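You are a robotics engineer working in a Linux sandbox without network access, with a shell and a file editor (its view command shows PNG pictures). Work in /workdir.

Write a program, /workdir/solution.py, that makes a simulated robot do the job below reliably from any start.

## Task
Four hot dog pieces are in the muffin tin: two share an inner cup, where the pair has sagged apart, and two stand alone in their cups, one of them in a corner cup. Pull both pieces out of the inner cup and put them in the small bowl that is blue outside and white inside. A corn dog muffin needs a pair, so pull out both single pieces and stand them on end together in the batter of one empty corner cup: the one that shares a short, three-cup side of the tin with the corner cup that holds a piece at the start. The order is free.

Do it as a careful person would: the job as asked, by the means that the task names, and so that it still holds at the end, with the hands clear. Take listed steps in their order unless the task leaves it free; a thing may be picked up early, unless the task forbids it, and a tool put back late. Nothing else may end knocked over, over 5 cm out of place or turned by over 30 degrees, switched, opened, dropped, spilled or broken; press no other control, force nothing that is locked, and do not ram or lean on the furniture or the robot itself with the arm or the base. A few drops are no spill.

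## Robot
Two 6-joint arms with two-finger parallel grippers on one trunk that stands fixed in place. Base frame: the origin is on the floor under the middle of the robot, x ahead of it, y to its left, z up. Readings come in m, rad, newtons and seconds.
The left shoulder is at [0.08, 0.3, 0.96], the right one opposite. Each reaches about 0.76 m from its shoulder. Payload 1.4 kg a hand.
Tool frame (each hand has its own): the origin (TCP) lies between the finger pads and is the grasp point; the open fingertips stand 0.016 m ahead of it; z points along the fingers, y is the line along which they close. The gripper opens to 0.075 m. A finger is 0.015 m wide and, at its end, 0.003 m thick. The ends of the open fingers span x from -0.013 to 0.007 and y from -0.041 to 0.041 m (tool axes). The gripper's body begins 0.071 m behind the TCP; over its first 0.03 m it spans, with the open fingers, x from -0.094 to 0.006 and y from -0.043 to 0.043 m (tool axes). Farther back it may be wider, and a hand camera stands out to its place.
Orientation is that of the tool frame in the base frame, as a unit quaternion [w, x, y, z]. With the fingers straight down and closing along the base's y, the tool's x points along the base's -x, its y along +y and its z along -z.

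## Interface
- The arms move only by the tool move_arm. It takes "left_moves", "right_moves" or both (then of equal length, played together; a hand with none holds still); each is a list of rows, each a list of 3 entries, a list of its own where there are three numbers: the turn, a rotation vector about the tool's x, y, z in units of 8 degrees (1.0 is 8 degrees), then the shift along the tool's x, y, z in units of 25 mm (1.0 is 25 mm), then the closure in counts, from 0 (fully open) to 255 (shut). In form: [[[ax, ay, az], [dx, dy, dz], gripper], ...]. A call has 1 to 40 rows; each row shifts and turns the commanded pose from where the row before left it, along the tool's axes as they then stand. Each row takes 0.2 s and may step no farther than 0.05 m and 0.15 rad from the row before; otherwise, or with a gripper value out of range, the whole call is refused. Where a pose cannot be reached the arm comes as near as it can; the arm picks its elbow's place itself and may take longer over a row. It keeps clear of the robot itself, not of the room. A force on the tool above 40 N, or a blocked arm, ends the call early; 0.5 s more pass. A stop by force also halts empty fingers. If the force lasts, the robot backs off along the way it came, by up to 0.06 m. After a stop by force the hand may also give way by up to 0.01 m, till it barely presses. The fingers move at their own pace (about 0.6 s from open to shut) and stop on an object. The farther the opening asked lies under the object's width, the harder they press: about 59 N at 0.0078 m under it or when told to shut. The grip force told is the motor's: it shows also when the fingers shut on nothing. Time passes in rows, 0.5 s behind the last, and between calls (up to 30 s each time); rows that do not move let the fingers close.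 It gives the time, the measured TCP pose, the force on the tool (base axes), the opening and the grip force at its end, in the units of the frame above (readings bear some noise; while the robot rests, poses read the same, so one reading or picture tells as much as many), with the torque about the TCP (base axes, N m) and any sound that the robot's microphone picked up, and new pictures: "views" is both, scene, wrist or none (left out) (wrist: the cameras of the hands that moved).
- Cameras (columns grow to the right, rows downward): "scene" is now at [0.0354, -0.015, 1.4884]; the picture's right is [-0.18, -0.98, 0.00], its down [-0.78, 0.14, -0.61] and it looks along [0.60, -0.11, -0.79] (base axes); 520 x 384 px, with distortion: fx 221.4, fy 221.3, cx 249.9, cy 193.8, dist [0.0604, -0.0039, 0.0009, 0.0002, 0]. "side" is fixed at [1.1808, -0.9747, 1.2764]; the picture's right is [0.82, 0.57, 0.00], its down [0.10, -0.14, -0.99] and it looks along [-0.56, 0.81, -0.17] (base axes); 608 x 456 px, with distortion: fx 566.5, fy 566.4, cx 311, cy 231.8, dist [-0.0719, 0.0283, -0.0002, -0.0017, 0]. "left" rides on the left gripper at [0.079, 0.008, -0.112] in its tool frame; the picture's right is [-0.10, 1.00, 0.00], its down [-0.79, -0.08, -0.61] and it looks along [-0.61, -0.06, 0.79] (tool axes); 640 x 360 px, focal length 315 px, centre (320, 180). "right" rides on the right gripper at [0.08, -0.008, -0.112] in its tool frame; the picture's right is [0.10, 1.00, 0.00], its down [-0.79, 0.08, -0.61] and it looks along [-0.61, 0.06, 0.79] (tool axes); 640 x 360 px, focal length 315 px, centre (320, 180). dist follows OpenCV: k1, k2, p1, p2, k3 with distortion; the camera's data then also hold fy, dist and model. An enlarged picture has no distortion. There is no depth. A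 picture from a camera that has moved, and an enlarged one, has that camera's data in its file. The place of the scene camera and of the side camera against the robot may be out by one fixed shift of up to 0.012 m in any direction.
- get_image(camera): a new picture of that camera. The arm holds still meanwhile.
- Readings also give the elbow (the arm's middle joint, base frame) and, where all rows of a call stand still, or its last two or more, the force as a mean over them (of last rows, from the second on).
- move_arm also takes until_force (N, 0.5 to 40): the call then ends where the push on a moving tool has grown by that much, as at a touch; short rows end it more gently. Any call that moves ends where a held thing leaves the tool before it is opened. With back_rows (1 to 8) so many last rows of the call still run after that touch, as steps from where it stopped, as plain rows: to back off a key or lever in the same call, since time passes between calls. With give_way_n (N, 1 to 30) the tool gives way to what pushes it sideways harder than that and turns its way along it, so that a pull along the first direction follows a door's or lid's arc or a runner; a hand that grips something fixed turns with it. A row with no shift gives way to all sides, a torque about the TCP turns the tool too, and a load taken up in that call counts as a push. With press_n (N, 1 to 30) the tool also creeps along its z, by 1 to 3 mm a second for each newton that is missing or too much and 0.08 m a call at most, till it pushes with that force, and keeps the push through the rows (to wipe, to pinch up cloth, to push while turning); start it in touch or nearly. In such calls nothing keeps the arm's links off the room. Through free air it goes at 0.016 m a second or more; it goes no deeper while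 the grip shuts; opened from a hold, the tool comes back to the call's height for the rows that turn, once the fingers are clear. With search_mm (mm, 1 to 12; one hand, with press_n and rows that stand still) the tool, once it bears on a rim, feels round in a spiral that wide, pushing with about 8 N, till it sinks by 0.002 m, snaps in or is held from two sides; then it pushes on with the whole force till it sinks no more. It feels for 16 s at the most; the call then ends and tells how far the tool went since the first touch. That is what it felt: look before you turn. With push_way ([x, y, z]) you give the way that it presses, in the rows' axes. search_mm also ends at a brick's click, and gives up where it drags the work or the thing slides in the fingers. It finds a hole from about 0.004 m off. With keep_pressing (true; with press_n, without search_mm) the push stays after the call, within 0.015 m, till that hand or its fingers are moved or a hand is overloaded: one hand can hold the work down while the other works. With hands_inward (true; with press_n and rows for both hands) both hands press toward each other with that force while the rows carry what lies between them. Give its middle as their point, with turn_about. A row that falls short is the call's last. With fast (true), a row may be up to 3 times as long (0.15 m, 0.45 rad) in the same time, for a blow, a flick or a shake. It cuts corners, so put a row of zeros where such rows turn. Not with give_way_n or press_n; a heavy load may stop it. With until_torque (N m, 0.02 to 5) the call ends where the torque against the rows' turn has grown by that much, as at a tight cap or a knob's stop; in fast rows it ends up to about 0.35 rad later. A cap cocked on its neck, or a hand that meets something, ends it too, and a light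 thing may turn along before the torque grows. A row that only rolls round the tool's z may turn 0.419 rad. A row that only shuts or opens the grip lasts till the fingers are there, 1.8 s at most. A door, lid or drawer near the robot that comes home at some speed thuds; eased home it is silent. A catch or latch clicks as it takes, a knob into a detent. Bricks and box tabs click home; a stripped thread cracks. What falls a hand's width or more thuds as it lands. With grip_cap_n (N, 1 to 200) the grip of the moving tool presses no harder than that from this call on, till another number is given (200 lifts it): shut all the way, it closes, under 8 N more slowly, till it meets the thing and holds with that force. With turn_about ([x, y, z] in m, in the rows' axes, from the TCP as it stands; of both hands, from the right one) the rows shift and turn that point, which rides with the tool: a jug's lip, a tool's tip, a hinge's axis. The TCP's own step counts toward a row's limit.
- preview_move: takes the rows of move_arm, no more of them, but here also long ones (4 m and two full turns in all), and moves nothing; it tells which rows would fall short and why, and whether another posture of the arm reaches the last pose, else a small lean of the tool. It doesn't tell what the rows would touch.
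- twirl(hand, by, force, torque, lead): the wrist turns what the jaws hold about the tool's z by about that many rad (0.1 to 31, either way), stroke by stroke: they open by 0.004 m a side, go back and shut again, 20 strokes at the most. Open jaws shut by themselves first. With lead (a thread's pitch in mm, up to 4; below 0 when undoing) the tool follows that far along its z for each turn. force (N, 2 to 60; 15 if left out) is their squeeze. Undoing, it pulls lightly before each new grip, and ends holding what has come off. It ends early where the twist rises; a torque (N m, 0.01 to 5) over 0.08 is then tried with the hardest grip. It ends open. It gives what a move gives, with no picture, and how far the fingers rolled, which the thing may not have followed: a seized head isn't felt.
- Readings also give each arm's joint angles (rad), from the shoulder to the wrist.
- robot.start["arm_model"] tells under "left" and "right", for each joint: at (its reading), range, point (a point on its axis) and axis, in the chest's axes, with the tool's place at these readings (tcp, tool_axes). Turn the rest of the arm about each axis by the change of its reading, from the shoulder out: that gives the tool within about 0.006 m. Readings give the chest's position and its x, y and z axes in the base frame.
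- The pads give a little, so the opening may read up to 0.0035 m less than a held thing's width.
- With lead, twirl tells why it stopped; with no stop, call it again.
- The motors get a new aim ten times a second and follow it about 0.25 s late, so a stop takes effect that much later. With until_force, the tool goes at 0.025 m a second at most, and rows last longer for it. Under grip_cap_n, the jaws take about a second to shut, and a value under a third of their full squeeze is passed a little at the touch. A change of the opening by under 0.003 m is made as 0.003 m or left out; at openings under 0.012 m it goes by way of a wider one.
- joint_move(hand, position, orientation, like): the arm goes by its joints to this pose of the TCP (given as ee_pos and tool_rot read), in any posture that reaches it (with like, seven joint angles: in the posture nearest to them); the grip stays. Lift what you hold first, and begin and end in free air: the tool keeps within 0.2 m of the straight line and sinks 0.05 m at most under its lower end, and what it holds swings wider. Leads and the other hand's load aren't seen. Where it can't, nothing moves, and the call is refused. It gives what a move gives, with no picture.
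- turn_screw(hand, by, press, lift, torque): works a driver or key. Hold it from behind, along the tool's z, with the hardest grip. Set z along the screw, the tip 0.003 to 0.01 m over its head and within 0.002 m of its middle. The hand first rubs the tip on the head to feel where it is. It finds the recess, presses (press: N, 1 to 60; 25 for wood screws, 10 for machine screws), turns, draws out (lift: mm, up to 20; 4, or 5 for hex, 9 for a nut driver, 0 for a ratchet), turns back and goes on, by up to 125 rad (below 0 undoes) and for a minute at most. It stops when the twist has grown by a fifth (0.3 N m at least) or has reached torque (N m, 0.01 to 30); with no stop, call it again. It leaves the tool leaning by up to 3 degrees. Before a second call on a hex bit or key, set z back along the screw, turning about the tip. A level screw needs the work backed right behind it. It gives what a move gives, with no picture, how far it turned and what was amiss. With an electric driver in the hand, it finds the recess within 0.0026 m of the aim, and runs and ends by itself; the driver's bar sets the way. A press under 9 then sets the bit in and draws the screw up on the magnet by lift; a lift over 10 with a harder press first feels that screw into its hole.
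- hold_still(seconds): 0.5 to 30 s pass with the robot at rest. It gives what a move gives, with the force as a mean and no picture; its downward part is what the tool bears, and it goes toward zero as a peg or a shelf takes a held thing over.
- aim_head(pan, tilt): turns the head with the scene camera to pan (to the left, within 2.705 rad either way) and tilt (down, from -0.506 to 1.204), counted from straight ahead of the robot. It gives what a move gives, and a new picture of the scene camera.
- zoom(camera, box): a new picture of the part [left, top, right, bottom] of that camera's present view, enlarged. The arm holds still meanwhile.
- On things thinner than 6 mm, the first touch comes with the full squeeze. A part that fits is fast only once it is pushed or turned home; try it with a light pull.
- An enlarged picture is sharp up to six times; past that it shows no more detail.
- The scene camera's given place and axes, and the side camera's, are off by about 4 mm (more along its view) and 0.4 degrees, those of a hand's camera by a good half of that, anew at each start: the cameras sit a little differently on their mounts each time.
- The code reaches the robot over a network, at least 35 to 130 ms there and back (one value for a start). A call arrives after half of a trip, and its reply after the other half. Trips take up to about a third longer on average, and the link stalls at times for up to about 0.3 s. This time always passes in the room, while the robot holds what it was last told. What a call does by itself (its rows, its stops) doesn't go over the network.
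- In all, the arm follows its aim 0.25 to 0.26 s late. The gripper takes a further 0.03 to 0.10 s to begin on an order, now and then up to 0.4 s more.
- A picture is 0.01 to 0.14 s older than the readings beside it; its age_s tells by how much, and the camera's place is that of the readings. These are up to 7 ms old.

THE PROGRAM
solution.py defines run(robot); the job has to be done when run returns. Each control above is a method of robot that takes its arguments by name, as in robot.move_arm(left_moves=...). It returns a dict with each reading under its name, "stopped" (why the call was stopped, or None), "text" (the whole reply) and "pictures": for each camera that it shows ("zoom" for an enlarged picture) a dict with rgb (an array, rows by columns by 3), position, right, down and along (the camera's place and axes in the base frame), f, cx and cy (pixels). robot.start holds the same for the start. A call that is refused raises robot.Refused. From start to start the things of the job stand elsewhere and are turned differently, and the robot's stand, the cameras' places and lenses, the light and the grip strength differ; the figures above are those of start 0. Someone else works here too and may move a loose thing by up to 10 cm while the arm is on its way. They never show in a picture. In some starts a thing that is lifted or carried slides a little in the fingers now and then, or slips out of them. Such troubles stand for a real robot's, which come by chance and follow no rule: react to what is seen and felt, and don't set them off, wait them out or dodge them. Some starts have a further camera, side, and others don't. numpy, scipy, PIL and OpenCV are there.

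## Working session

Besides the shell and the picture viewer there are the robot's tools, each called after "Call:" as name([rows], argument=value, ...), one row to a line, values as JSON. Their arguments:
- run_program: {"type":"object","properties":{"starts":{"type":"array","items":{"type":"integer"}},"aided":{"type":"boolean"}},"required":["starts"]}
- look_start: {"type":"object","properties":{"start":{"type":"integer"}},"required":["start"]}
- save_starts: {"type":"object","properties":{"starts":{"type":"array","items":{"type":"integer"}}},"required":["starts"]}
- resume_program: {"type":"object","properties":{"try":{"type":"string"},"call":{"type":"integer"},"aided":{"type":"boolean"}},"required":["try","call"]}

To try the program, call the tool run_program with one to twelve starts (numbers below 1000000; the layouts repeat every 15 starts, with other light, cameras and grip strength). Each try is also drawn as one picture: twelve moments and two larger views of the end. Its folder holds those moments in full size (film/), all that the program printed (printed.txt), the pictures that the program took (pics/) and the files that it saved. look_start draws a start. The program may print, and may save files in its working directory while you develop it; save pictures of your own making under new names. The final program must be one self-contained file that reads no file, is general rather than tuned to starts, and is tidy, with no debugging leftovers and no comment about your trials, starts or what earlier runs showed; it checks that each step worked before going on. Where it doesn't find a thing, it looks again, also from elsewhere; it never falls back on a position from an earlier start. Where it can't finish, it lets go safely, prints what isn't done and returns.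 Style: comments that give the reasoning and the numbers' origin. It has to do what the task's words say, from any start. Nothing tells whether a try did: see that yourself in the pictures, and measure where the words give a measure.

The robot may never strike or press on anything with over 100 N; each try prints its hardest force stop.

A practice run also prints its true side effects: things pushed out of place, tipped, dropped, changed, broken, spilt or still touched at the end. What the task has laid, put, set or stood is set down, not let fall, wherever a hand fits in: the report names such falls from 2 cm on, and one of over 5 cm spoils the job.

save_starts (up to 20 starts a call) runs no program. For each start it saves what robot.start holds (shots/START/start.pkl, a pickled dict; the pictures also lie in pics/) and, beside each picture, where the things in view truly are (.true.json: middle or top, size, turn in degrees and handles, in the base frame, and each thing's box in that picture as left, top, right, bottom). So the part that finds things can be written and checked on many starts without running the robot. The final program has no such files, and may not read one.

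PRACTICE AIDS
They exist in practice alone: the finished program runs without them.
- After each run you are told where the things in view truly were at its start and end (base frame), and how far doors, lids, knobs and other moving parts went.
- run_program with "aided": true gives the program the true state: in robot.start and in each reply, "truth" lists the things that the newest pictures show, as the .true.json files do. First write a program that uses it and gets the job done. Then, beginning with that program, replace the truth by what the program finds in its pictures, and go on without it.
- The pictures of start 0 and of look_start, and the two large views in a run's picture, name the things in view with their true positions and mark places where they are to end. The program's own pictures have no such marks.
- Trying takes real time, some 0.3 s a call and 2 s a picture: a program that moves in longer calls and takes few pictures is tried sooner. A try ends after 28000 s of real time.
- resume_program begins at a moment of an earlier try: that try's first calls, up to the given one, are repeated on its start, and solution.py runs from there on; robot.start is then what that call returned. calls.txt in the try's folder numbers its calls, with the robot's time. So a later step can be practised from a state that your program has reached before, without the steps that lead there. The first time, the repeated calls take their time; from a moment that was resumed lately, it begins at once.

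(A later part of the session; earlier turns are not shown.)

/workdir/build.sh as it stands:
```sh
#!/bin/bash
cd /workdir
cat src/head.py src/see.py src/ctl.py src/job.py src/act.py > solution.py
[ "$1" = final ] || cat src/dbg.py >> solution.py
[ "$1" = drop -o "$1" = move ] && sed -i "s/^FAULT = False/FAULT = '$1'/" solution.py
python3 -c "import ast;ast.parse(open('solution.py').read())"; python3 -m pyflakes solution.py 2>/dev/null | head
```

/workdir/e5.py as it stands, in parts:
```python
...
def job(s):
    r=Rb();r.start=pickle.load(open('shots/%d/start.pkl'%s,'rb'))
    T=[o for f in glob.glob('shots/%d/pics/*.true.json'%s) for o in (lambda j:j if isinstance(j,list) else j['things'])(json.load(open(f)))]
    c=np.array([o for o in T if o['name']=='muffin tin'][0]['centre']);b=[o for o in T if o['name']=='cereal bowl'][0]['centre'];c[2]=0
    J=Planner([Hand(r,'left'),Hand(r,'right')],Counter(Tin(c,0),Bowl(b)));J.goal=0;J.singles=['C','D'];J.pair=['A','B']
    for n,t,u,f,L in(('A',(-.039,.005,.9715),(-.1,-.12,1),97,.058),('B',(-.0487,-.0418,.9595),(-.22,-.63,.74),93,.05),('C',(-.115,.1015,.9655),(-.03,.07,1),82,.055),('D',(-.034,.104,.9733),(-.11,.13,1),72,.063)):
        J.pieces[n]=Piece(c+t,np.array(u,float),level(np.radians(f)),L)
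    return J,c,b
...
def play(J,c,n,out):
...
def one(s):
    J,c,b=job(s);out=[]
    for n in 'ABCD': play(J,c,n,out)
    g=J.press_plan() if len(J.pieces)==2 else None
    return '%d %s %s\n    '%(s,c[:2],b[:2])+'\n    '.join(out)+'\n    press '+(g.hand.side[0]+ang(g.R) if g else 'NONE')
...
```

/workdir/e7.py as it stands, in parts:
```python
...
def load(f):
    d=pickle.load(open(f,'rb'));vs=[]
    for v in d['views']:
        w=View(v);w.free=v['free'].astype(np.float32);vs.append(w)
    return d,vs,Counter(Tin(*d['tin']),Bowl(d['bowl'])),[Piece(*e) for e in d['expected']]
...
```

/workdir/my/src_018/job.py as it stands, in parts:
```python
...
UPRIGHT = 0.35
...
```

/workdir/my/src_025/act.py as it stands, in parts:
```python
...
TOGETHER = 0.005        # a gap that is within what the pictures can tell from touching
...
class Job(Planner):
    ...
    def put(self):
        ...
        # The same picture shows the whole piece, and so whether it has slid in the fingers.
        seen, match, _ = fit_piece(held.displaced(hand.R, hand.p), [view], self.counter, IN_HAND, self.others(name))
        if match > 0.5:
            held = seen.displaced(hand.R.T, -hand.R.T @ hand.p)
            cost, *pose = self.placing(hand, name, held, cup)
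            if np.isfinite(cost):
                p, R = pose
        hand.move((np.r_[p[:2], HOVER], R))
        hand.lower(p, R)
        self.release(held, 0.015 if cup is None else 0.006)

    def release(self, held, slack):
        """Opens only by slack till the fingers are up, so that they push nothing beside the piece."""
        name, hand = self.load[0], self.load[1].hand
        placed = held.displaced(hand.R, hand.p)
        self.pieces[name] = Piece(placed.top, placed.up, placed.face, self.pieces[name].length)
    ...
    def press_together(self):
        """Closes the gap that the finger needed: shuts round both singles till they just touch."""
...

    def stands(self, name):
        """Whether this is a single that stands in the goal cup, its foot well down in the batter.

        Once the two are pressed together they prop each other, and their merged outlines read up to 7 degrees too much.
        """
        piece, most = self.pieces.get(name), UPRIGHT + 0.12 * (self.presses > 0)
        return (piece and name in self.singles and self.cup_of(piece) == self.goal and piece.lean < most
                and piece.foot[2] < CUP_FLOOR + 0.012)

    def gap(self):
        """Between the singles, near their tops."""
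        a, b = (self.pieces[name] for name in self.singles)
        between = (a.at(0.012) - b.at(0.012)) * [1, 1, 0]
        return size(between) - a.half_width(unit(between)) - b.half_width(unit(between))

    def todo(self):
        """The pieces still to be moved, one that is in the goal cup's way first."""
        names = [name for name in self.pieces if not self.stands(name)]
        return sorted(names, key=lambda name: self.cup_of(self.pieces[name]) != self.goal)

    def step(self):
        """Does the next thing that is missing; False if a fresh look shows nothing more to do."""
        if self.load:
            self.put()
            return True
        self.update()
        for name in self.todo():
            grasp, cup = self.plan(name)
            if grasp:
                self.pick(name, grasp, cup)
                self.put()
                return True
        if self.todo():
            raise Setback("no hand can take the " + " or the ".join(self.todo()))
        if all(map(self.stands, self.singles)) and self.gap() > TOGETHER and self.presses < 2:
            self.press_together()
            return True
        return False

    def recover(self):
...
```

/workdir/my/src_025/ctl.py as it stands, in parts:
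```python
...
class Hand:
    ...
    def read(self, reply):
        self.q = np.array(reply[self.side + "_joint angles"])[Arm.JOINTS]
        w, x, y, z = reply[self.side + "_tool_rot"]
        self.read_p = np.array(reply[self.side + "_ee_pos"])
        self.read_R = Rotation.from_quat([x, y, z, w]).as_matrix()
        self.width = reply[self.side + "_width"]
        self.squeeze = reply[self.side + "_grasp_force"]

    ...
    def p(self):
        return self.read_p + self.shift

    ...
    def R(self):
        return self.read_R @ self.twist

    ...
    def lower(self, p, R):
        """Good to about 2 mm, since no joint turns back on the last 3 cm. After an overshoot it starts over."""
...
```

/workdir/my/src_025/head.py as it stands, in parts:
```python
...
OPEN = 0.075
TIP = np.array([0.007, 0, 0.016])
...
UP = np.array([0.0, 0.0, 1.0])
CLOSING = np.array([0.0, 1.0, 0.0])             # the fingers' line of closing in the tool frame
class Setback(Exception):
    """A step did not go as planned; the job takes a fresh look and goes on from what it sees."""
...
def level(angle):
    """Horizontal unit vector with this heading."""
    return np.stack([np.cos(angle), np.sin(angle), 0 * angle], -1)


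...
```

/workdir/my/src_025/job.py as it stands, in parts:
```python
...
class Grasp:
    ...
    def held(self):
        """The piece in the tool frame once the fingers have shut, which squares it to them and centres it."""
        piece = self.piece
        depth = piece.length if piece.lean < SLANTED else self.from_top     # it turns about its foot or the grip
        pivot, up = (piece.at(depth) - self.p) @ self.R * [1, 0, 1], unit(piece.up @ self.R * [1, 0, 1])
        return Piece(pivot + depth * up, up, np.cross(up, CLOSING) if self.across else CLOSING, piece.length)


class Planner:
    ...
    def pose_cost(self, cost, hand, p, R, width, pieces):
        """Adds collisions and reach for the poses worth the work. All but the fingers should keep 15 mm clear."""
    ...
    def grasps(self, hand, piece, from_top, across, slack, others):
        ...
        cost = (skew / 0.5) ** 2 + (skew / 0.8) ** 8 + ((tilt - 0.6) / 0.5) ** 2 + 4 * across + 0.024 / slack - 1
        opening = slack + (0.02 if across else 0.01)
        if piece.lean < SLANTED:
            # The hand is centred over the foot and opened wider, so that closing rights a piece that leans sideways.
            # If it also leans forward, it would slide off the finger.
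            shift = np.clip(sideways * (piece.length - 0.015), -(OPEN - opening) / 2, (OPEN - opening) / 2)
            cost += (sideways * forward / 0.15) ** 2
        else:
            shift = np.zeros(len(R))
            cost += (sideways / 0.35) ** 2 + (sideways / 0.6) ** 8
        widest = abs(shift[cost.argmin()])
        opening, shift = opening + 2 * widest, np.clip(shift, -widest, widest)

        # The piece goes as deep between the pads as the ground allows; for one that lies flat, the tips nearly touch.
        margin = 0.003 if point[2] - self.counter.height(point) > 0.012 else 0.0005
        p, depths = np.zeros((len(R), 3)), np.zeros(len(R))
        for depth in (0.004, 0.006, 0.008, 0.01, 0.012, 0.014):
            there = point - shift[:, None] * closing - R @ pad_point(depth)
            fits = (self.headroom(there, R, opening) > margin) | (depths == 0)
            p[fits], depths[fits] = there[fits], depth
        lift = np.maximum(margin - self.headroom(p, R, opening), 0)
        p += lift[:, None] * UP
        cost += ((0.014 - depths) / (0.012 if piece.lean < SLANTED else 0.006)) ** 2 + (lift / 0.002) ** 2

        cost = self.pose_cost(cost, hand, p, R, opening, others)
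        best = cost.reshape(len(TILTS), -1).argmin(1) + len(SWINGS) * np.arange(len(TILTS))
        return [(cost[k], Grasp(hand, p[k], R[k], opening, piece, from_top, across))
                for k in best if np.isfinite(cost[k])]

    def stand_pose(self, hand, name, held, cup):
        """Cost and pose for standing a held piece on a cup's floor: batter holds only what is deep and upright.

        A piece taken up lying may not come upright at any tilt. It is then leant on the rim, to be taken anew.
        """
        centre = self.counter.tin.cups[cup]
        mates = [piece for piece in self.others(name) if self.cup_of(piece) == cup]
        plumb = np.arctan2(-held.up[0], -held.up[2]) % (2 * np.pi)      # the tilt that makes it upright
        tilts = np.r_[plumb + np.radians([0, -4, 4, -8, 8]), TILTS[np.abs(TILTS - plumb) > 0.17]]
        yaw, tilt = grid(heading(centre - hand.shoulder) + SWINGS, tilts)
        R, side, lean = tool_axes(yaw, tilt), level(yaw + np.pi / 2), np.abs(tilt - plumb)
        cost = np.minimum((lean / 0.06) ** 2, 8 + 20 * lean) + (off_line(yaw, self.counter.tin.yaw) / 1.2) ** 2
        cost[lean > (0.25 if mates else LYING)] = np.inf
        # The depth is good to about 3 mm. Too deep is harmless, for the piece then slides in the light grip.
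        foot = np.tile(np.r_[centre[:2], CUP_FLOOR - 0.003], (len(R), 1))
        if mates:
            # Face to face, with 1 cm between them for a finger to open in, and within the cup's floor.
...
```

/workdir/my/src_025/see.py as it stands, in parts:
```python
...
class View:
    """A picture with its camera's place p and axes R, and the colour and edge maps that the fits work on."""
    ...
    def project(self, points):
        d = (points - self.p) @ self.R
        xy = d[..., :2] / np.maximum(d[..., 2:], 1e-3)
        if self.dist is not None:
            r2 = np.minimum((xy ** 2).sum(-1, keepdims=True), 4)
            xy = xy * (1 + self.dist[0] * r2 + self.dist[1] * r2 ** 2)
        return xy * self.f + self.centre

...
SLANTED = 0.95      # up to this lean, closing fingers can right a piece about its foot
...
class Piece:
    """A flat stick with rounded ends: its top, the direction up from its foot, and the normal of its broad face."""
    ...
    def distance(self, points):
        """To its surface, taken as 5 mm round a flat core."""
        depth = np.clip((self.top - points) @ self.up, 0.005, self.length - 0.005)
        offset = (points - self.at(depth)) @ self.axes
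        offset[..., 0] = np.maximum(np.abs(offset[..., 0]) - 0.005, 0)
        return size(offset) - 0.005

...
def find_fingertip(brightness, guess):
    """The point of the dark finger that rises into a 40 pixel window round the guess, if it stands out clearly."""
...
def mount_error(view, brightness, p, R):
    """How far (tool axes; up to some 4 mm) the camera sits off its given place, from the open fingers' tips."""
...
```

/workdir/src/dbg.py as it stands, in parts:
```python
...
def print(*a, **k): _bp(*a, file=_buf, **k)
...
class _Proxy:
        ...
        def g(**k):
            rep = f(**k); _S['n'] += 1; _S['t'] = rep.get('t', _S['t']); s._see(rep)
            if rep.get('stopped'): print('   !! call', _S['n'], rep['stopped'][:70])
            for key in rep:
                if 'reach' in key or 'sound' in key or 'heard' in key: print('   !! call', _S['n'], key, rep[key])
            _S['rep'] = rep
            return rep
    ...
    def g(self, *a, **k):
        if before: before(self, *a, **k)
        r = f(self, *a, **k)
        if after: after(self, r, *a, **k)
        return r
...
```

View /workdir/my/o.png

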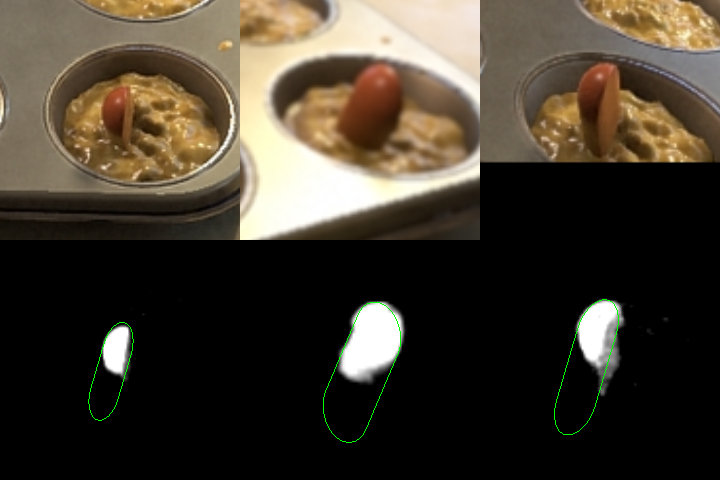

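```bash
cd /workdir && export OMP_NUM_THREADS=1; python3 - <<'EOF'
def sub(path, pairs):
    s=open(path).read()
    for old,new in pairs:
        assert s.count(old)==1,(path,old,s.count(old))
        s=s.replace(old,new)
    open(path,'w').write(s)
sub('src/job.py',[
('''            shift = np.zeros(len(R))
            cost += (sideways / 0.35) ** 2 + (sideways / 0.6) ** 8
''','''            # A fallen piece is not swung round by more than some 30 degrees; the pads would catch only a corner of it.
            shift = np.zeros(len(R))
            cost += (sideways / 0.35) ** 2 + (sideways / 0.45) ** 8
'''),
('''        cost = self.pose_cost(cost, hand, p, R, opening, others)
''','''        for other in others:    # none may be swept up by the closing fingers
            swept = point + np.linspace(-0.5, 0.5, 9)[:, None, None] * opening * closing - shift[:, None] * closing
            cost[other.distance(swept).min(0) < 0.002] = np.inf
        cost = self.pose_cost(cost, hand, p, R, opening, others)
'''),
])
sub('src/act.py',[
('''        hand.lower(p, R)
        self.release(held, 0.015 if cup is None else 0.006)
''','''        try:
            hand.lower(p, R)
        except Setback:
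            if hand.p[2] > p[2] + 0.012:    # lower down, it is the foot that has landed and slides in the light grip
                raise
        self.release(held, 0.015 if cup is None else 0.006)
'''),
('''        if self.todo():
            raise Setback("no hand can take the " + " or the ".join(self.todo()))
        if all(map(self.stands, self.singles)) and self.gap() > TOGETHER and self.presses < 2:
            self.press_together()
            return True
        return False
''','''        if all(self.stands(name, SLANTED) for name in self.singles) and self.gap() > TOGETHER and self.presses < 2:
            self.press_together()
            return True
        if self.todo():
            raise Setback("no hand can take the " + " or the ".join(self.todo()))
        return False
'''),
('''    def stands(self, name):
''','''    def stands(self, name, lean=UPRIGHT):
'''),
("piece, most = self.pieces.get(name), UPRIGHT + 0.12 * (self.presses > 0)","piece, most = self.pieces.get(name), lean + 0.12 * (self.presses > 0)"),
])
EOF
awk 'length>120{print FILENAME": "FNR}' src/{head,see,ctl,job,act}.py; python3 e5.py > my/plan_new2.txt; diff <(sed 's/ [0-9.]*s$//' my/plan_new.txt) <(sed 's/ [0-9.]*s$//' my/plan_new2.txt); cat > e19.py <<'EOF'
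# offline: cycles needed to stand a fallen single, over lean directions
exec(open('e5.py').read().split("def one(s)")[0])
def case(a):
    s,hd,roll=a
    J,c,b=job(s);del J.pieces['A'],J.pieces['B'];out=[]
    up=level(np.radians(hd))*np.sin(1.2)+UP*np.cos(1.2);cup=J.counter.tin.cups[2]
    f=UP if roll else np.cross(UP,up)
    J.pieces['C']=Piece(np.r_[cup[:2],.943]+level(np.radians(hd))*.013+up*.0275,up,f,.055)
    play(J,c,'C',out)
    return '%d hd%d r%d: '%a+' | '.join(o[2:].rsplit(' ',1)[0] for o in out)
if __name__=='__main__':
    from multiprocessing import Pool
    with Pool(2) as P:
        for o in P.imap(case,[(s,hd,r) for s in (9,0) for hd in range(0,360,45) for r in (0,1)]): print(' '.join(o.split()))
EOF
python3 e19.py | cut -c1-170
```

```text
9 hd0 r0: l o34 -11/28>0 2/60 c20.7 l36 | r o36 26/32>0 -2/62 c1.8 l4
9 hd0 r1: lX o44 -11/28>0 2/60 c20.7 l36 | l o69 -71/48>0 2/60 c0.4 l0
9 hd45 r0: l o34 22/30>0 2/60 c21.2 l37 | r o36 19/32>0 -2/64 c2.9 l4
9 hd45 r1: lX o44 22/30>0 2/60 c21.2 l37 | l o70 -71/48>0 2/60 c0.7 l0
9 hd90 r0: l o22 -53/65>2 -12/20 c14.7 l19 | l o34 -12/60>0 -20/41 c0.1 l0
9 hd90 r1: rX o44 52/55>0 -2/60 c28.7 l59 | rX o44 11/35>0 -2/63 c19.6 l30 | r o74 56/40>0 -2/57 c0.0 l0
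9 hd135 r0: l o22 -10/65>2 -4/20 c14.9 l20 | r o35 6/58>0 -2/38 c0.0 l0
9 hd135 r1: rX o44 0/63>0 20/25 c16.4 l24 | l o66 -68/45>0 -5/44 c0.0 l0
9 hd180 r0: l o22 -36/65>2 -4/20 c14.8 l19 | r o35 6/58>0 -2/38 c0.0 l0
9 hd180 r1: NONE
9 hd225 r0: r o22 11/65>0 20/25 c17.2 l25 | r o34 21/58>0 13/33 c0.0 l0
9 hd225 r1: NONE
9 hd270 r0: l o34 -68/30>0 2/60 c21.2 l37 | r o36 19/32>0 -2/65 c3.0 l4
9 hd270 r1: lX o44 -68/30>0 2/60 c21.2 l37 | l o75 -71/48>0 2/60 c0.8 l0
9 hd315 r0: l o34 -36/28>0 2/60 c20.8 l36 | r o36 26/32>0 -2/62 c1.8 l4
9 hd315 r1: lX o44 -36/28>0 2/60 c20.8 l36 | l o69 -71/48>0 2/60 c0.4 l0
0 hd0 r0: l o34 1/38>0 -1/60 c24.4 l46 | l o35 -7/45>0 -1/63 c18.4 l29 | l o35 -15/45>0 -1/65 c7.6 l8
0 hd0 r1: lX o44 1/38>0 -1/60 c24.3 l46 | l o75 -67/52>0 -1/60 c13.9 l15
0 hd45 r0: l o34 26/38>0 -1/60 c24.0 l45 | l o35 -7/45>0 -1/63 c18.0 l28 | l o35 -15/45>0 -1/64 c6.9 l8
0 hd45 r1: lX o44 26/38>0 -1/60 c24.0 l45 | l o75 -60/50>0 -1/60 c14.4 l18
0 hd90 r0: l o34 -55/65>1 -15/30 c18.5 l30 | l o34 -15/60>1 -15/34 c1.5 l4 | l o34 -15/48>0 -1/44 c0.0 l0
0 hd90 r1: lX o44 -55/65>0 -23/35 c20.3 l35 | r o75 59/60>0 26/55 c0.1 l0
0 hd135 r0: l o22 -11/65>1 -15/30 c18.6 l30 | l o34 -15/60>1 -15/34 c1.6 l4 | l o34 -15/48>0 -1/44 c0.0 l0
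0 hd135 r1: NONE
0 hd180 r0: l o22 -37/65>1 -15/30 c18.3 l29 | l o34 -15/60>1 -8/35 c1.4 l4 | l o34 -8/48>0 -1/44 c0.0 l0
0 hd180 r1: NONE
0 hd225 r0: l o22 5/65>1 -15/30 c18.0 l28 | l o34 -15/63>0 -16/38 c2.3 l4
0 hd225 r1: NONE
0 hd270 r0: l o34 -63/45>0 -1/60 c26.2 l51 | l o35 -7/45>0 -1/60 c20.9 l36 | lX o75 -60/50>0 -1/63 c7.0 l8
0 hd270 r1: lX o44 -63/45>0 -1/60 c26.2 l51 | l o75 -67/50>0 -1/60 c14.4 l17
0 hd315 r0: l o34 -31/38>0 -1/60 c24.2 l46 | l o35 -7/45>0 -1/63 c18.2 l28 | l o35 -15/45>0 -1/64 c7.2 l8
0 hd315 r1: lX o44 -31/38>0 -1/60 c24.2 l46 | l o75 -67/52>0 -1/60 c13.8 l15
```

```bash
cd /workdir && export OMP_NUM_THREADS=1; python3 - <<'EOF'
s=open('src/job.py').read()
old="        plumb = np.arctan2(-held.up[0], -held.up[2]) % (2 * np.pi)      # the tilt that makes it upright\n"
assert old in s
s=s.replace(old,"        plumb = np.arctan2(-held.up[0], -held.up[2])    # the tilt that makes it upright\n")
open('src/job.py','w').write(s)
EOF
python3 e19.py | cut -c1-170 | grep -E "hd(90|135|180|225)"; python3 e5.py > my/plan_new2.txt; diff <(sed 's/ [0-9.]*s$//' my/plan_new.txt) <(sed 's/ [0-9.]*s$//' my/plan_new2.txt); ./build.sh drop
```

```text
9 hd90 r0: l o34 -68/60>2 -12/18 c16.8 l25 | r o36 7/58>0 5/34 c0.0 l0
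9 hd90 r1: lX o44 -68/60>2 -12/18 c16.7 l25 | r o67 59/52>0 -2/44 c0.0 l0
9 hd135 r0: l o34 -47/60>2 -12/18 c17.3 l26 | r o36 7/58>0 13/32 c0.0 l0
9 hd135 r1: lX o44 -47/60>2 -12/18 c17.2 l26 | r o69 59/50>0 -2/41 c0.0 l0
9 hd180 r0: l o34 2/60>2 -12/18 c17.3 l26 | r o36 7/58>0 13/32 c0.0 l0
9 hd180 r1: lX o44 2/60>2 -12/18 c17.2 l26 | r o69 59/50>0 -2/41 c0.0 l0
9 hd225 r0: l o34 29/60>2 -12/18 c17.1 l25 | r o36 7/58>0 13/33 c0.0 l0
9 hd225 r1: rX o44 41/60>0 20/23 c19.4 l31 | l o75 -69/45>0 -5/44 c0.0 l0
0 hd90 r0: l o34 -55/60>1 -15/28 c19.9 l32 | l o34 -15/63>1 -15/34 c1.5 l4 | l o34 -15/48>0 -1/44 c0.0 l0
0 hd90 r1: lX o44 -55/60>1 -15/28 c19.4 l32 | l o68 37/60>0 -16/39 c0.6 l0
0 hd135 r0: l o34 -41/60>1 -15/28 c21.4 l36 | l o34 -15/60>1 -15/32 c6.5 l8 | l o34 -15/50>0 -8/42 c0.0 l0
0 hd135 r1: lX o44 -41/60>1 -15/28 c20.8 l36 | l o71 37/60>0 -16/40 c1.5 l4
0 hd180 r0: l o34 0/60>1 -15/28 c21.4 l36 | l o34 -15/60>1 -15/32 c6.5 l8 | l o34 -15/50>0 -8/42 c0.0 l0
0 hd180 r1: lX o44 0/60>1 -15/28 c20.9 l36 | l o72 37/60>0 -16/40 c1.5 l4
0 hd225 r0: l o34 43/60>1 -15/28 c21.4 l36 | l o34 -15/60>1 -15/32 c6.5 l8 | l o34 -15/50>0 -8/42 c0.0 l0
0 hd225 r1: lX o44 43/60>1 -15/28 c20.8 l36 | l o72 37/60>0 -16/40 c1.5 l4
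```

Call:
run_program(starts=[122,129,110,108,132,133,134,135,136,137,138,139], aided=true)

```text
start 122: the program ran to its end; ended at 581 s after 349 calls; force stops 0; side effects: none; picture: runs/027_start122/film.png
truly, at the start (base frame, m): hot dog piece middle [0.684, 0.142, 0.943], turned 8.0 degrees; cereal bowl middle [0.624, -0.147, 0.944], turned -143.0 degrees; hot dog piece middle [0.674, 0.106, 0.942], turned 174.0 degrees; hot dog piece middle [0.603, 0.232, 0.941], turned 0.0 degrees; near row first muffin cup top [0.594, 0.046, 0.912], turned 0.0 degrees; hot dog piece middle [0.687, 0.234, 0.945], turned -14.0 degrees; muffin tin middle [0.72, 0.133, 0.925], turned 0.0 degrees
truly, at the end (base frame, m): hot dog piece middle [0.629, -0.166, 0.947], turned 0.0 degrees; cereal bowl middle [0.624, -0.147, 0.944], turned -143.0 degrees; hot dog piece middle [0.624, -0.132, 0.942], turned -165.0 degrees; hot dog piece middle [0.589, 0.044, 0.94], turned -2.0 degrees; near row first muffin cup top [0.594, 0.046, 0.912], turned 0.0 degrees; hot dog piece middle [0.592, 0.028, 0.945], turned -8.0 degrees
Setback: INJECTED drop at [-37 97 1038]
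END calls 349 t 580.8 cpu 112 C[-131 -89 940] t8 D[-128 -105 945] t2

start 129: the program ran to its end; ended at 620 s after 393 calls; force stops 0; side effects: none; picture: runs/027_start129/film.png
truly, at the start (base frame, m): hot dog piece middle [0.634, 0.052, 0.943], turned 8.0 degrees; cereal bowl middle [0.568, -0.251, 0.944], turned -22.0 degrees; hot dog piece middle [0.624, 0.016, 0.942], turned 174.0 degrees; hot dog piece middle [0.553, 0.142, 0.941], turned 0.0 degrees; near row first muffin cup top [0.544, -0.044, 0.912], turned 0.0 degrees; hot dog piece middle [0.637, 0.144, 0.945], turned -14.0 degrees; muffin tin middle [0.67, 0.043, 0.925], turned 0.0 degrees
truly, at the end (base frame, m): hot dog piece middle [0.563, -0.252, 0.923], turned 26.0 degrees; cereal bowl middle [0.568, -0.251, 0.944], turned -22.0 degrees; hot dog piece middle [0.581, -0.248, 0.923], turned -160.0 degrees; hot dog piece middle [0.541, -0.041, 0.941], turned 3.0 degrees; near row first muffin cup top [0.544, -0.044, 0.912], turned 0.0 degrees; hot dog piece middle [0.542, -0.055, 0.944], turned -1.0 degrees
Setback: INJECTED drop at [-38 103 1004]
END calls 393 t 620.1 cpu 106 C[-129 -85 941] t10 D[-128 -99 944] t3

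start 110: the program ran to its end; ended at 467 s after 271 calls; force stops 0; side effects: none; picture: runs/027_start110/film.png
truly, at the start (base frame, m): hot dog piece middle [0.634, 0.102, 0.943], turned 8.0 degrees; cereal bowl middle [0.594, -0.211, 0.944], turned -52.0 degrees; hot dog piece middle [0.624, 0.066, 0.942], turned 174.0 degrees; hot dog piece middle [0.553, 0.192, 0.941], turned 0.0 degrees; near row first muffin cup top [0.544, 0.006, 0.912], turned 0.0 degrees; hot dog piece middle [0.637, 0.194, 0.945], turned -14.0 degrees; muffin tin middle [0.67, 0.093, 0.925], turned 0.0 degrees
truly, at the end (base frame, m): hot dog piece middle [0.592, -0.302, 0.947], turned -27.0 degrees; cereal bowl middle [0.599, -0.288, 0.944], turned -53.0 degrees; hot dog piece middle [0.588, -0.28, 0.922], turned 102.0 degrees; hot dog piece middle [0.543, 0.009, 0.942], turned -8.0 degrees; near row first muffin cup top [0.544, 0.006, 0.912], turned 0.0 degrees; hot dog piece middle [0.541, -0.002, 0.945], turned -8.0 degrees
   !! bowl moved at call 18 [0.304, 0.4081, 1.0766] [0.5101, 0.018, 1.0444]
Setback: INJECTED drop at [-48 -14 1011]
Setback: INJECTED drop at [-120 99 973]
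END calls 271 t 467.3 cpu 107 C[-127 -84 942] t4 D[-129 -95 945] t4

start 108: the program ran to its end; ended at 419 s after 247 calls; force stops 0; side effects: none; picture: runs/027_start108/film.png
truly, at the start (base frame, m): hot dog piece middle [0.588, 0.059, 0.943], turned 8.0 degrees; cereal bowl middle [0.464, -0.208, 0.944], turned -2.0 degrees; hot dog piece middle [0.578, 0.023, 0.942], turned 174.0 degrees; hot dog piece middle [0.507, 0.149, 0.941], turned 0.0 degrees; near row first muffin cup top [0.498, -0.037, 0.912], turned 0.0 degrees; hot dog piece middle [0.591, 0.151, 0.945], turned -14.0 degrees; muffin tin middle [0.624, 0.05, 0.925], turned 0.0 degrees
truly, at the end (base frame, m): hot dog piece middle [0.449, -0.215, 0.947], turned -59.0 degrees; cereal bowl middle [0.464, -0.208, 0.944], turned -1.0 degrees; hot dog piece middle [0.477, -0.196, 0.942], turned 129.0 degrees; hot dog piece middle [0.498, -0.033, 0.94], turned -6.0 degrees; near row first muffin cup top [0.498, -0.037, 0.912], turned 0.0 degrees; hot dog piece middle [0.498, -0.044, 0.945], turned -7.0 degrees; side plate middle [0.725, 0.5, 0.92], turned -180.0 degrees
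Setback: the fingers met nothing
Setback: INJECTED drop at [-118 99 1013]
END calls 247 t 418.8 cpu 74 C[-126 -83 940] t1 D[-126 -94 945] t2

start 132: the program ran to its end; ended at 510 s after 298 calls; force stops 0; side effects: none; picture: runs/027_start132/film.png
truly, at the start (base frame, m): hot dog piece middle [0.634, -0.088, 0.943], turned 8.0 degrees; cereal bowl middle [0.627, -0.399, 0.944], turned 121.0 degrees; hot dog piece middle [0.624, -0.124, 0.942], turned 174.0 degrees; hot dog piece middle [0.553, 0.002, 0.941], turned 0.0 degrees; near row first muffin cup top [0.544, -0.184, 0.912], turned 0.0 degrees; hot dog piece middle [0.637, 0.004, 0.945], turned -14.0 degrees; muffin tin middle [0.67, -0.097, 0.925], turned 0.0 degrees
truly, at the end (base frame, m): hot dog piece middle [0.625, -0.411, 0.947], turned -9.0 degrees; cereal bowl middle [0.627, -0.399, 0.944], turned 121.0 degrees; hot dog piece middle [0.634, -0.382, 0.942], turned 156.0 degrees; hot dog piece middle [0.545, -0.181, 0.94], turned -2.0 degrees; near row first muffin cup top [0.544, -0.184, 0.912], turned 0.0 degrees; hot dog piece middle [0.543, -0.194, 0.945], turned 0.0 degrees
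Setback: INJECTED drop at [-49 -14 1040]
Setback: INJECTED drop at [-133 -20 1050]
END calls 298 t 510.0 cpu 98 C[-125 -84 940] t6 D[-127 -97 945] t8

start 133: the program ran to its end; ended at 565 s after 329 calls; force stops 0; side effects: none; picture: runs/027_start133/film.png
truly, at the start (base frame, m): hot dog piece middle [0.637, 0.159, 0.943], turned 8.0 degrees; cereal bowl middle [0.538, -0.195, 0.944], turned 176.0 degrees; hot dog piece middle [0.627, 0.123, 0.942], turned 174.0 degrees; hot dog piece middle [0.556, 0.249, 0.941], turned 0.0 degrees; near row first muffin cup top [0.547, 0.063, 0.912], turned 0.0 degrees; hot dog piece middle [0.64, 0.251, 0.945], turned -14.0 degrees; muffin tin middle [0.673, 0.15, 0.925], turned 0.0 degrees
truly, at the end (base frame, m): hot dog piece middle [0.531, -0.199, 0.923], turned 3.0 degrees; cereal bowl middle [0.538, -0.195, 0.944], turned 176.0 degrees; hot dog piece middle [0.555, -0.188, 0.922], turned -154.0 degrees; hot dog piece middle [0.544, 0.064, 0.939], turned -4.0 degrees; near row first muffin cup top [0.547, 0.063, 0.912], turned 0.0 degrees; hot dog piece middle [0.545, 0.052, 0.944], turned -1.0 degrees
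Setback: INJECTED drop at [-39 99 1037]
END calls 329 t 565.4 cpu 119 C[-129 -87 939] t1 D[-128 -99 944] t1

start 134: the program ran to its end; ended at 521 s after 303 calls; force stops 0; side effects: none; picture: runs/027_start134/film.png
truly, at the start (base frame, m): hot dog piece middle [0.586, 0.109, 0.943], turned 8.0 degrees; cereal bowl middle [0.616, -0.196, 0.944], turned -3.0 degrees; hot dog piece middle [0.576, 0.073, 0.942], turned 174.0 degrees; hot dog piece middle [0.505, 0.199, 0.941], turned 0.0 degrees; near row first muffin cup top [0.496, 0.013, 0.912], turned 0.0 degrees; hot dog piece middle [0.589, 0.201, 0.945], turned -14.0 degrees; muffin tin middle [0.622, 0.1, 0.925], turned 0.0 degrees
truly, at the end (base frame, m): hot dog piece middle [0.611, -0.208, 0.947], turned -14.0 degrees; cereal bowl middle [0.616, -0.196, 0.944], turned -3.0 degrees; hot dog piece middle [0.619, -0.183, 0.942], turned 165.0 degrees; hot dog piece middle [0.493, 0.016, 0.94], turned -4.0 degrees; near row first muffin cup top [0.496, 0.013, 0.912], turned 0.0 degrees; hot dog piece middle [0.494, 0.003, 0.944], turned -6.0 degrees
Setback: INJECTED drop at [-128 -100 998]
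END calls 303 t 521.4 cpu 97 C[-129 -85 940] t3 D[-128 -98 944] t0

start 135: the program ran to its end; ended at 1068 s after 646 calls; force stops 0; side effects: none; picture: runs/027_start135/film.png
truly, at the start (base frame, m): hot dog piece middle [0.699, 0.159, 0.943], turned 8.0 degrees; cereal bowl middle [0.604, -0.172, 0.944], turned -117.0 degrees; hot dog piece middle [0.689, 0.123, 0.942], turned 174.0 degrees; hot dog piece middle [0.618, 0.249, 0.941], turned 0.0 degrees; near row first muffin cup top [0.609, 0.063, 0.912], turned 0.0 degrees; hot dog piece middle [0.702, 0.251, 0.945], turned -14.0 degrees; muffin tin middle [0.735, 0.15, 0.925], turned 0.0 degrees
truly, at the end (base frame, m): hot dog piece middle [0.609, -0.185, 0.947], turned -2.0 degrees; cereal bowl middle [0.604, -0.172, 0.944], turned -117.0 degrees; hot dog piece middle [0.599, -0.158, 0.942], turned -168.0 degrees; hot dog piece middle [0.611, 0.07, 0.939], turned -179.0 degrees; near row first muffin cup top [0.609, 0.064, 0.912], turned 0.0 degrees; hot dog piece middle [0.615, 0.054, 0.945], turned 0.0 degrees
Setback: INJECTED drop at [-134 -45 1046]
Setback: the fingers met nothing
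Setback: the fingers met nothing
END calls 646 t 1067.9 cpu 179 C[-124 -81 939] t157 D[-120 -97 945] t5

start 136: the program ran to its end; ended at 548 s after 317 calls; force stops 0; side effects: none; picture: runs/027_start136/film.png
truly, at the start (base frame, m): hot dog piece middle [0.562, 0.159, 0.943], turned 8.0 degrees; cereal bowl middle [0.518, -0.202, 0.944], turned -136.0 degrees; hot dog piece middle [0.552, 0.123, 0.942], turned 174.0 degrees; hot dog piece middle [0.481, 0.249, 0.941], turned 0.0 degrees; near row first muffin cup top [0.472, 0.063, 0.912], turned 0.0 degrees; hot dog piece middle [0.565, 0.251, 0.945], turned -14.0 degrees; muffin tin middle [0.598, 0.15, 0.925], turned 0.0 degrees
truly, at the end (base frame, m): hot dog piece middle [0.515, -0.192, 0.923], turned -5.0 degrees; cereal bowl middle [0.518, -0.202, 0.944], turned -136.0 degrees; hot dog piece middle [0.534, -0.225, 0.927], turned -67.0 degrees; hot dog piece middle [0.47, 0.067, 0.94], turned 0.0 degrees; near row first muffin cup top [0.472, 0.063, 0.912], turned 0.0 degrees; hot dog piece middle [0.471, 0.056, 0.944], turned 1.0 degrees; muffin tin middle [0.598, 0.15, 0.925], turned 0.0 degrees
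Setback: INJECTED drop at [-130 -86 1049]
Setback: INJECTED drop at [-38 100 986]
END calls 317 t 547.6 cpu 128 C[-128 -83 940] t5 D[-127 -94 944] t3

start 137: the program ran to its end; ended at 694 s after 416 calls; force stops 0; side effects: none; picture: runs/027_start137/film.png
truly, at the start (base frame, m): hot dog piece middle [0.684, 0.142, 0.943], turned 8.0 degrees; cereal bowl middle [0.624, -0.147, 0.944], turned -143.0 degrees; hot dog piece middle [0.674, 0.106, 0.942], turned 174.0 degrees; hot dog piece middle [0.603, 0.232, 0.941], turned 0.0 degrees; near row first muffin cup top [0.594, 0.046, 0.912], turned 0.0 degrees; hot dog piece middle [0.687, 0.234, 0.945], turned -14.0 degrees; muffin tin middle [0.72, 0.133, 0.925], turned 0.0 degrees
truly, at the end (base frame, m): hot dog piece middle [0.625, -0.146, 0.923], turned -109.0 degrees; cereal bowl middle [0.624, -0.147, 0.944], turned -143.0 degrees; hot dog piece middle [0.618, -0.161, 0.942], turned 164.0 degrees; hot dog piece middle [0.591, 0.047, 0.94], turned -7.0 degrees; near row first muffin cup top [0.594, 0.046, 0.912], turned 0.0 degrees; hot dog piece middle [0.586, 0.031, 0.945], turned -17.0 degrees
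Setback: INJECTED drop at [-121 96 1035]
Setback: INJECTED drop at [-39 102 985]
END calls 416 t 693.9 cpu 131 C[-129 -87 940] t15 D[-134 -103 945] t2

start 138: the program ran to its end; ended at 561 s after 316 calls; force stops 0; side effects: none; picture: runs/027_start138/film.png
truly, at the start (base frame, m): hot dog piece middle [0.588, 0.059, 0.943], turned 8.0 degrees; cereal bowl middle [0.464, -0.208, 0.944], turned -2.0 degrees; hot dog piece middle [0.578, 0.023, 0.942], turned 174.0 degrees; hot dog piece middle [0.507, 0.149, 0.941], turned 0.0 degrees; near row first muffin cup top [0.498, -0.037, 0.912], turned 0.0 degrees; hot dog piece middle [0.591, 0.151, 0.945], turned -14.0 degrees; muffin tin middle [0.624, 0.05, 0.925], turned 0.0 degrees
truly, at the end (base frame, m): hot dog piece middle [0.455, -0.219, 0.947], turned -32.0 degrees; cereal bowl middle [0.464, -0.208, 0.944], turned -1.0 degrees; hot dog piece middle [0.475, -0.198, 0.942], turned 128.0 degrees; hot dog piece middle [0.493, -0.03, 0.94], turned -3.0 degrees; near row first muffin cup top [0.498, -0.037, 0.912], turned 0.0 degrees; hot dog piece middle [0.489, -0.043, 0.947], turned -8.0 degrees; side plate middle [0.725, 0.5, 0.92], turned -180.0 degrees
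Setback: INJECTED drop at [-137 -46 1046]
END calls 316 t 560.8 cpu 132 C[-131 -81 940] t4 D[-135 -94 947] t6

start 139: the program ran to its end; ended at 536 s after 304 calls; force stops 0; side effects: none; picture: runs/027_start139/film.png
truly, at the start (base frame, m): hot dog piece middle [0.583, 0.059, 0.943], turned 8.0 degrees; cereal bowl middle [0.556, -0.256, 0.944], turned 30.0 degrees; hot dog piece middle [0.573, 0.023, 0.942], turned 174.0 degrees; hot dog piece middle [0.502, 0.149, 0.941], turned 0.0 degrees; near row first muffin cup top [0.493, -0.037, 0.912], turned 0.0 degrees; hot dog piece middle [0.586, 0.151, 0.945], turned -14.0 degrees; muffin tin middle [0.619, 0.05, 0.925], turned 0.0 degrees
truly, at the end (base frame, m): hot dog piece middle [0.545, -0.249, 0.923], turned -24.0 degrees; cereal bowl middle [0.556, -0.256, 0.944], turned 30.0 degrees; hot dog piece middle [0.563, -0.253, 0.923], turned 151.0 degrees; hot dog piece middle [0.494, -0.035, 0.939], turned 2.0 degrees; near row first muffin cup top [0.493, -0.037, 0.912], turned 0.0 degrees; hot dog piece middle [0.493, -0.048, 0.945], turned 2.0 degrees
Setback: INJECTED drop at [-83 -310 1019]
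Setback: INJECTED drop at [-127 -79 980]
Setback: the fingers met nothing
END calls 304 t 536.2 cpu 100 C[-125 -85 939] t2 D[-126 -98 945] t3
```

```bash
cd /workdir && for s in 108 139; do echo == $s; grep -vE "    row|^  bowl" runs/027_start$s/log.txt | cut -c1-130 | grep -B26 -A12 "met nothing"; done
```

```text
== 108
      > A [-36 9 943] y 8.0 t 6 [0.913, 0.973]
      > cer [464 -208 944] y -2.0 t 0 [0.91, 0.978]
      > B [-46 -27 942] y 174.0 t 45 [0.92, 0.963]
      > C [-117 99 941] y 0.0 t 5 [0.913, 0.968]
      > D [-33 101 945] y -14.0 t 10 [0.913, 0.978]
      > muf [624 50 925] y 0.0 t 0 [0.91, 0.941]
 survey 1 #18 t=27 found 4
      A mid[-34 8 942] lean 10>-142 f97 L60 e2 dt4
      B mid[-42 -27 941] lean 41>-112 f89 L50 e4 dt-4
      C mid[-115 97 939] lean 6>141 f91 L55 e3 dt1
      D mid[-30 99 943] lean 13>149 f77 L63 e4 dt3
PICK #18 left A -> None [-41 10 963] 5/43 open 43  ft10
   reg l Tin True q0.69 d[-7 -13 3] r[-1.9 -1.5  0.3] shift [11 15 -13]
   fit close 0.90 moved [-0 1 -0] mid[-34 9 941] lean 11>-140 f96 L60
   at#26 [-41 11 963] 5/43 err [0 -0 -2] q4 0.96
     jaws #28 8.1 -> 8.5 F 3.0
      > A [-31 8 943] y -11.0 t 5 [0.914, 0.973]
     jaws #31 7.8 -> 8.2 F 0.0
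     jaws #34 7.4 -> 6.4 F 0.1
     jaws #36 11.6 -> 11.4 F 0.1
     jaws #37 6.9 -> 6.7 F 0.0
     jaws #39 11.1 -> 10.7 F 0.1
     jaws #40 6.4 -> 7.4 F 0.1
Setback: the fingers met nothing
 survey 2 #54 t=98 found 4
      A mid[-29 7 941] lean 5>112 f77 L60 e3 dt-0
      B mid[-43 -26 941] lean 42>-107 f84 L50 e3 dt-3
      C mid[-114 99 939] lean 9>166 f90 L55 e4 dt4
      D mid[-29 100 942] lean 14>155 f77 L63 e5 dt4
PICK #54 left A -> None [-34 6 963] -16/40 open 40  ft10
   reg l Tin True q0.70 d[-3 -1 4] r[-1.  -0.3  0.2] shift [-2 11 -5]
   fit close 0.91 moved [1 1 -1] mid[-29 8 941] lean 4>116 f76 L60
   at#62 [-33 7 963] -16/40 err [-0 0 1] q4 0.90
     jaws #64 8.1 -> 8.6 F 4.8
   grip w 8.6 F 4.4
   !! fault plan {np.str_('C'): {'call': 1, 'share': 0.3, 'seen': 0}}
== 139
PUT #110 w 8.6 F 4.1
      > C [-133 -74 1009] y -15.0 t 5 [0.981, 1.037]
      > C [-129 -77 1012] y -15.0 t 4 [0.984, 1.04]
   reg l Tin True q0.72 d[-0 -3 1] r[-0.5 -0.5 -0.1] shift [7 14 -7]
   fit hand 0.77 moved [-1 0 -2] mid[-130 -77 1012] lean 2>140 f74 L56
      > C [-123 -78 1031] y -8.0 t 3 [1.003, 1.058]
      > C [-124 -78 958] y -7.0 t 6 [0.93, 0.987]
      > C [-108 -65 945] y -32.0 t 60 [0.923, 0.967]
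     jaws #116 8.2 -> 7.3 F 0.0
Setback: INJECTED drop at [-127 -79 980]
 survey 5 #130 t=234 found 2
      C mid[-107 -67 943] lean 51>37 f87 L55 e2 dt-5
      D mid[-28 100 942] lean 14>152 f76 L63 e6 dt4
PICK #130 left C -> 0 [-114 -70 962] -47/35 open 75  ft10
   reg l Tin True q0.81 d[-3 -0 3] r[ 1.1 -0.7 -0.2] shift [10 12 -6]
   fit close 0.92 moved [-1 -0 0] mid[-109 -67 944] lean 53>37 f87 L55
   at#139 [-115 -70 965] -47/35 err [0 1 1] q4 1.06
      > C [-105 -78 943] y -43.0 t 57 [0.919, 0.967]
      > C [-104 -82 941] y -78.0 t 60 [0.918, 0.964]
     jaws #144 8.1 -> 8.1 F 0.1
     jaws #147 7.8 -> 8.1 F 0.2
     jaws #150 7.4 -> 6.5 F 0.1
     jaws #152 11.6 -> 11.3 F 0.0
     jaws #153 6.9 -> 6.7 F 0.0
     jaws #155 11.1 -> 10.8 F 0.0
     jaws #156 6.4 -> 6.5 F 0.0
Setback: the fingers met nothing
 survey 6 #170 t=301 found 2
      C mid[-105 -84 940] lean 64>-31 f30 L55 e2 dt3
      D mid[-30 100 942] lean 14>152 f75 L63 e4 dt4
PICK #170 left C -> 0 [-95 -88 959] -50/35 open 34  ft10
   reg l Tin True q0.78 d[-3 -3 4] r[-0.7 -0.1  0.4] shift [11 12 -6]
   fit close 0.94 moved [0 -0 -0] mid[-105 -84 940] lean 63>-32 f30 L55
   at#180 [-95 -88 959] -50/35 err [-0 -1 1] q4 0.79
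     jaws #182 8.1 -> 8.9 F 4.1
   grip w 8.9 F 4.3
      > C [-105 -81 969] y -50.0 t 56 [0.946, 0.993]
      > C [-104 -85 1030] y -48.0 t 49 [1.004, 1.056]
PUT #185 w 8.9 F 4.4
```

```bash
cd /workdir && grep -E "reg l|^PICK|^PRESS" runs/027_start108/log.txt | cut -c1-110; grep -E "reg l|^PICK|^PRESS" runs/024_start108/log.txt | cut -c1-110 | head -8; grep -E "^      > (A|cer)|^PUT|^PICK|at#" runs/027_start108/log.txt | cut -c1-100 | sed -n 6,32p; ls runs/027_start108/pics | head -30
```

```text
PICK #18 left A -> None [-41 10 963] 5/43 open 43  ft10
   reg l Tin True q0.69 d[-7 -13 3] r[-1.9 -1.5  0.3] shift [11 15 -13]
PICK #54 left A -> None [-34 6 963] -16/40 open 40  ft10
   reg l Tin True q0.70 d[-3 -1 4] r[-1.  -0.3  0.2] shift [-2 11 -5]
   reg l Bowl True q0.78 d[-2 1 6] r[-1.1 -0.2 -0. ] shift [0 10 -11]
PICK #87 left B -> None [-46 -14 959] -14/43 open 75  ft10
   reg l Tin True q0.69 d[-3 -2 5] r[-1.1 -0.3  0.3] shift [-2 11 -6]
   reg l Bowl True q0.92 d[-3 -1 4] r[-0.2 -0.7 -0. ] shift [1 12 -10]
PICK #124 left C -> 0 [-121 97 961] -3/43 open 39  ft10
   reg l Tin True q0.67 d[-2 -0 4] r[-1.2 -0.7  0.2] shift [-3 9 -4]
PICK #153 left C -> 0 [-120 97 971] -3/38 open 35  ft10
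   reg l Tin True q0.74 d[-1 -1 3] r[-0.5 -0.   0. ] shift [-3 9 -4]
   reg l Tin True q0.69 d[0 -1 1] r[-0.7 -0.5  0.4] shift [-4 10 -5]
PICK #188 left D -> 0 [-37 99 965] -15/48 open 43  ft10
   reg l Tin True q0.74 d[-0 -2 2] r[0.5 0.2 0.3] shift [-4 10 -4]
   reg l Tin True q0.70 d[-1 -1 1] r[-1.2 -0.5  0.3] shift [-3 11 -5]
PRESS #221
PICK #18 left A -> None [-40 10 962] 5/43 open 42 
   reg l Tin True q0.73 d[4 -8 -2] r[-1.8 -1.3  0.3] shift [0 12 -6]
   reg l Bowl True q0.84 d[-0 0 4] r[ 0.1 -1.  -0. ] shift [1 12 -10]
PICK #54 left B -> None [-46 -15 960] -14/40 open 75 
   reg l Tin True q0.73 d[-3 -1 5] r[-1.8 -0.8  0.3] shift [-1 11 -6]
   reg l Bowl True q0.95 d[-2 -1 6] r[-0.1 -0.5 -0. ] shift [1 11 -11]
PICK #94 left C -> 0 [-121 96 961] 4/43 open 39 
   reg l Tin True q0.67 d[-3 -2 4] r[-1.4 -1.8  0.3] shift [-3 10 -4]
PICK #54 left A -> None [-34 6 963] -16/40 open 40  ft10
   at#62 [-33 7 963] -16/40 err [-0 0 1] q4 0.90
      > A [-30 6 972] y -16.0 t 1 [0.942, 1.001]
      > A [-30 5 1024] y -17.0 t 3 [0.994, 1.053]
PUT #67 w 8.6 F 4.4
      > A [-177 -228 1018] y -37.0 t 13 [0.988, 1.049]
      > A [-176 -260 1027] y -66.0 t 14 [0.997, 1.058]
      > A [-177 -258 978] y -66.0 t 13 [0.948, 1.009]
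      > A [-178 -258 965] y -66.0 t 13 [0.934, 0.995]
      > A [-177 -258 961] y -66.0 t 14 [0.93, 0.992]
      > A [-178 -258 952] y -66.0 t 14 [0.921, 0.983]
   at#74 [-178 -252 975] -66/55 err [-0 0 0] q4 1.00
      > A [-175 -265 947] y -59.0 t 1 [0.918, 0.976]
PICK #87 left B -> None [-46 -14 959] -14/43 open 75  ft10
   at#95 [-46 -14 962] -14/43 err [1 1 1] q4 1.00
PUT #104 w 8.8 F 4.7
   at#111 [-152 -244 960] -51/50 err [1 1 -1] q4 0.73
PICK #124 left C -> 0 [-121 97 961] -3/43 open 39  ft10
   at#131 [-120 98 961] -3/43 err [0 1 0] q4 1.71
PICK #153 left C -> 0 [-120 97 971] -3/38 open 35  ft10
   at#160 [-119 98 971] -3/38 err [0 0 -0] q4 1.55
PUT #165 w 8.5 F 7.2
   at#175 [-127 -77 957] -7/34 err [0 -0 2] q4 0.88
PICK #188 left D -> 0 [-37 99 965] -15/48 open 43  ft10
   at#195 [-37 99 965] -15/48 err [-1 1 1] q4 1.43
PUT #200 w 8.8 F 4.9
   at#208 [-130 -97 964] -7/36 err [0 -0 1] q4 0.82
000_left.json
000_left.png
000_right.json
000_right.png
000_scene.json
000_scene.png
000_side.json
000_side.png
004_left.json
004_left.png
009_right.json
009_right.png
010_scene.json
010_scene.png
011_zoom.json
011_zoom.png
012_scene.json
012_scene.png
013_zoom.json
013_zoom.png
015_left.json
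015_left.png
019_right.json
019_right.png
024_left.json
024_left.png
057_zoom.json
057_zoom.png
058_zoom.json
058_zoom.png
```

```bash
cd /workdir && cat runs/027_start108/pics/024_left.json | head -c 700; echo; cat > e20.py <<'EOF'
# replay the mount estimate on a run's saved wrist pictures
exec(''.join(open(f).read() for f in ('src/head.py',sys.argv[1] if (sys:=__import__('sys')).argv[1].endswith('.py') else 'src/see.py')))
import json,glob,pickle
np.set_printoptions(suppress=True,precision=1,linewidth=200)
def pic(f):
    j=json.load(open(f[:-3]+'json'));j=dict(j);j['rgb']=cv2.imread(f)[...,::-1];return j
def nominal(side):
    s=1 if side=='left' else -1
    st=pickle.load(open('shots/0/start.pkl','rb'));P=st['pictures'][side];w,x,y,z=st[side+'_tool_rot'];R=Rotation.from_quat([x,y,z,w]).as_matrix()
    return R.T@(np.array(P['position'])-st[side+'_ee_pos']),R.T@np.c_[P['right'],P['down'],P['along']]
if __name__=='__main__':
    d,side=sys.argv[-2:];t,Rc=nominal(side);br=0;out=[]
    for f in sorted(glob.glob(d+'/pics/*_%s.png'%side))[1:6]:
        v=View(pic(f));R=v.R@Rc.T;p=v.p-R@t;br=np.maximum(br,v.rgb.mean(2))
        tips=p+np.array([TIP+s*(OPEN/2+.0019)*CLOSING for s in(1,-1)])@R.T;g=v.project(tips);fo=[find_fingertip(br,x) for x in g];e=mount_error(v,br,p,R)
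        print(f[-13:],g.ravel(),fo,None if e is None else e*1e3)
        col=[]
        for x,q in zip(g,fo):
            c=np.round(x).astype(int)-25
            for im in (v.rgb,np.dstack([br]*3)):
                o=cv2.resize(im[c[1]:c[1]+50,c[0]:c[0]+50].astype(np.uint8),(150,150),interpolation=cv2.INTER_NEAREST).copy()
                if q is not None: cv2.circle(o,tuple(((q-c+.5)*3).astype(int).tolist()),3,(255,0,0),1)
                col.append(o)
        out.append(np.hstack(col))
    cv2.imwrite('my/o.png',np.vstack(out)[...,::-1])
EOF
python3 e20.py runs/027_start108 left
```

```text
{"position": [0.3913, 0.0543, 1.0639], "right": [0.0031, 0.9927, 0.1202], "down": [0.1645, -0.1191, 0.9791], "along": [0.9863, 0.0168, -0.1636], "f": 314.7, "cx": 320.0, "cy": 180.0, "age_s": 0.126}  File "/workdir/e20.py", line 2
    exec(''.join(open(f).read() for f in ('src/head.py',sys.argv[1] if (sys:=__import__('sys')).argv[1].endswith('.py') else 'src/see.py')))
                                                                        ^^^^^^^^^^^^^^^^^^^^^^
SyntaxError: assignment expression cannot be used in a comprehension iterable expression
```

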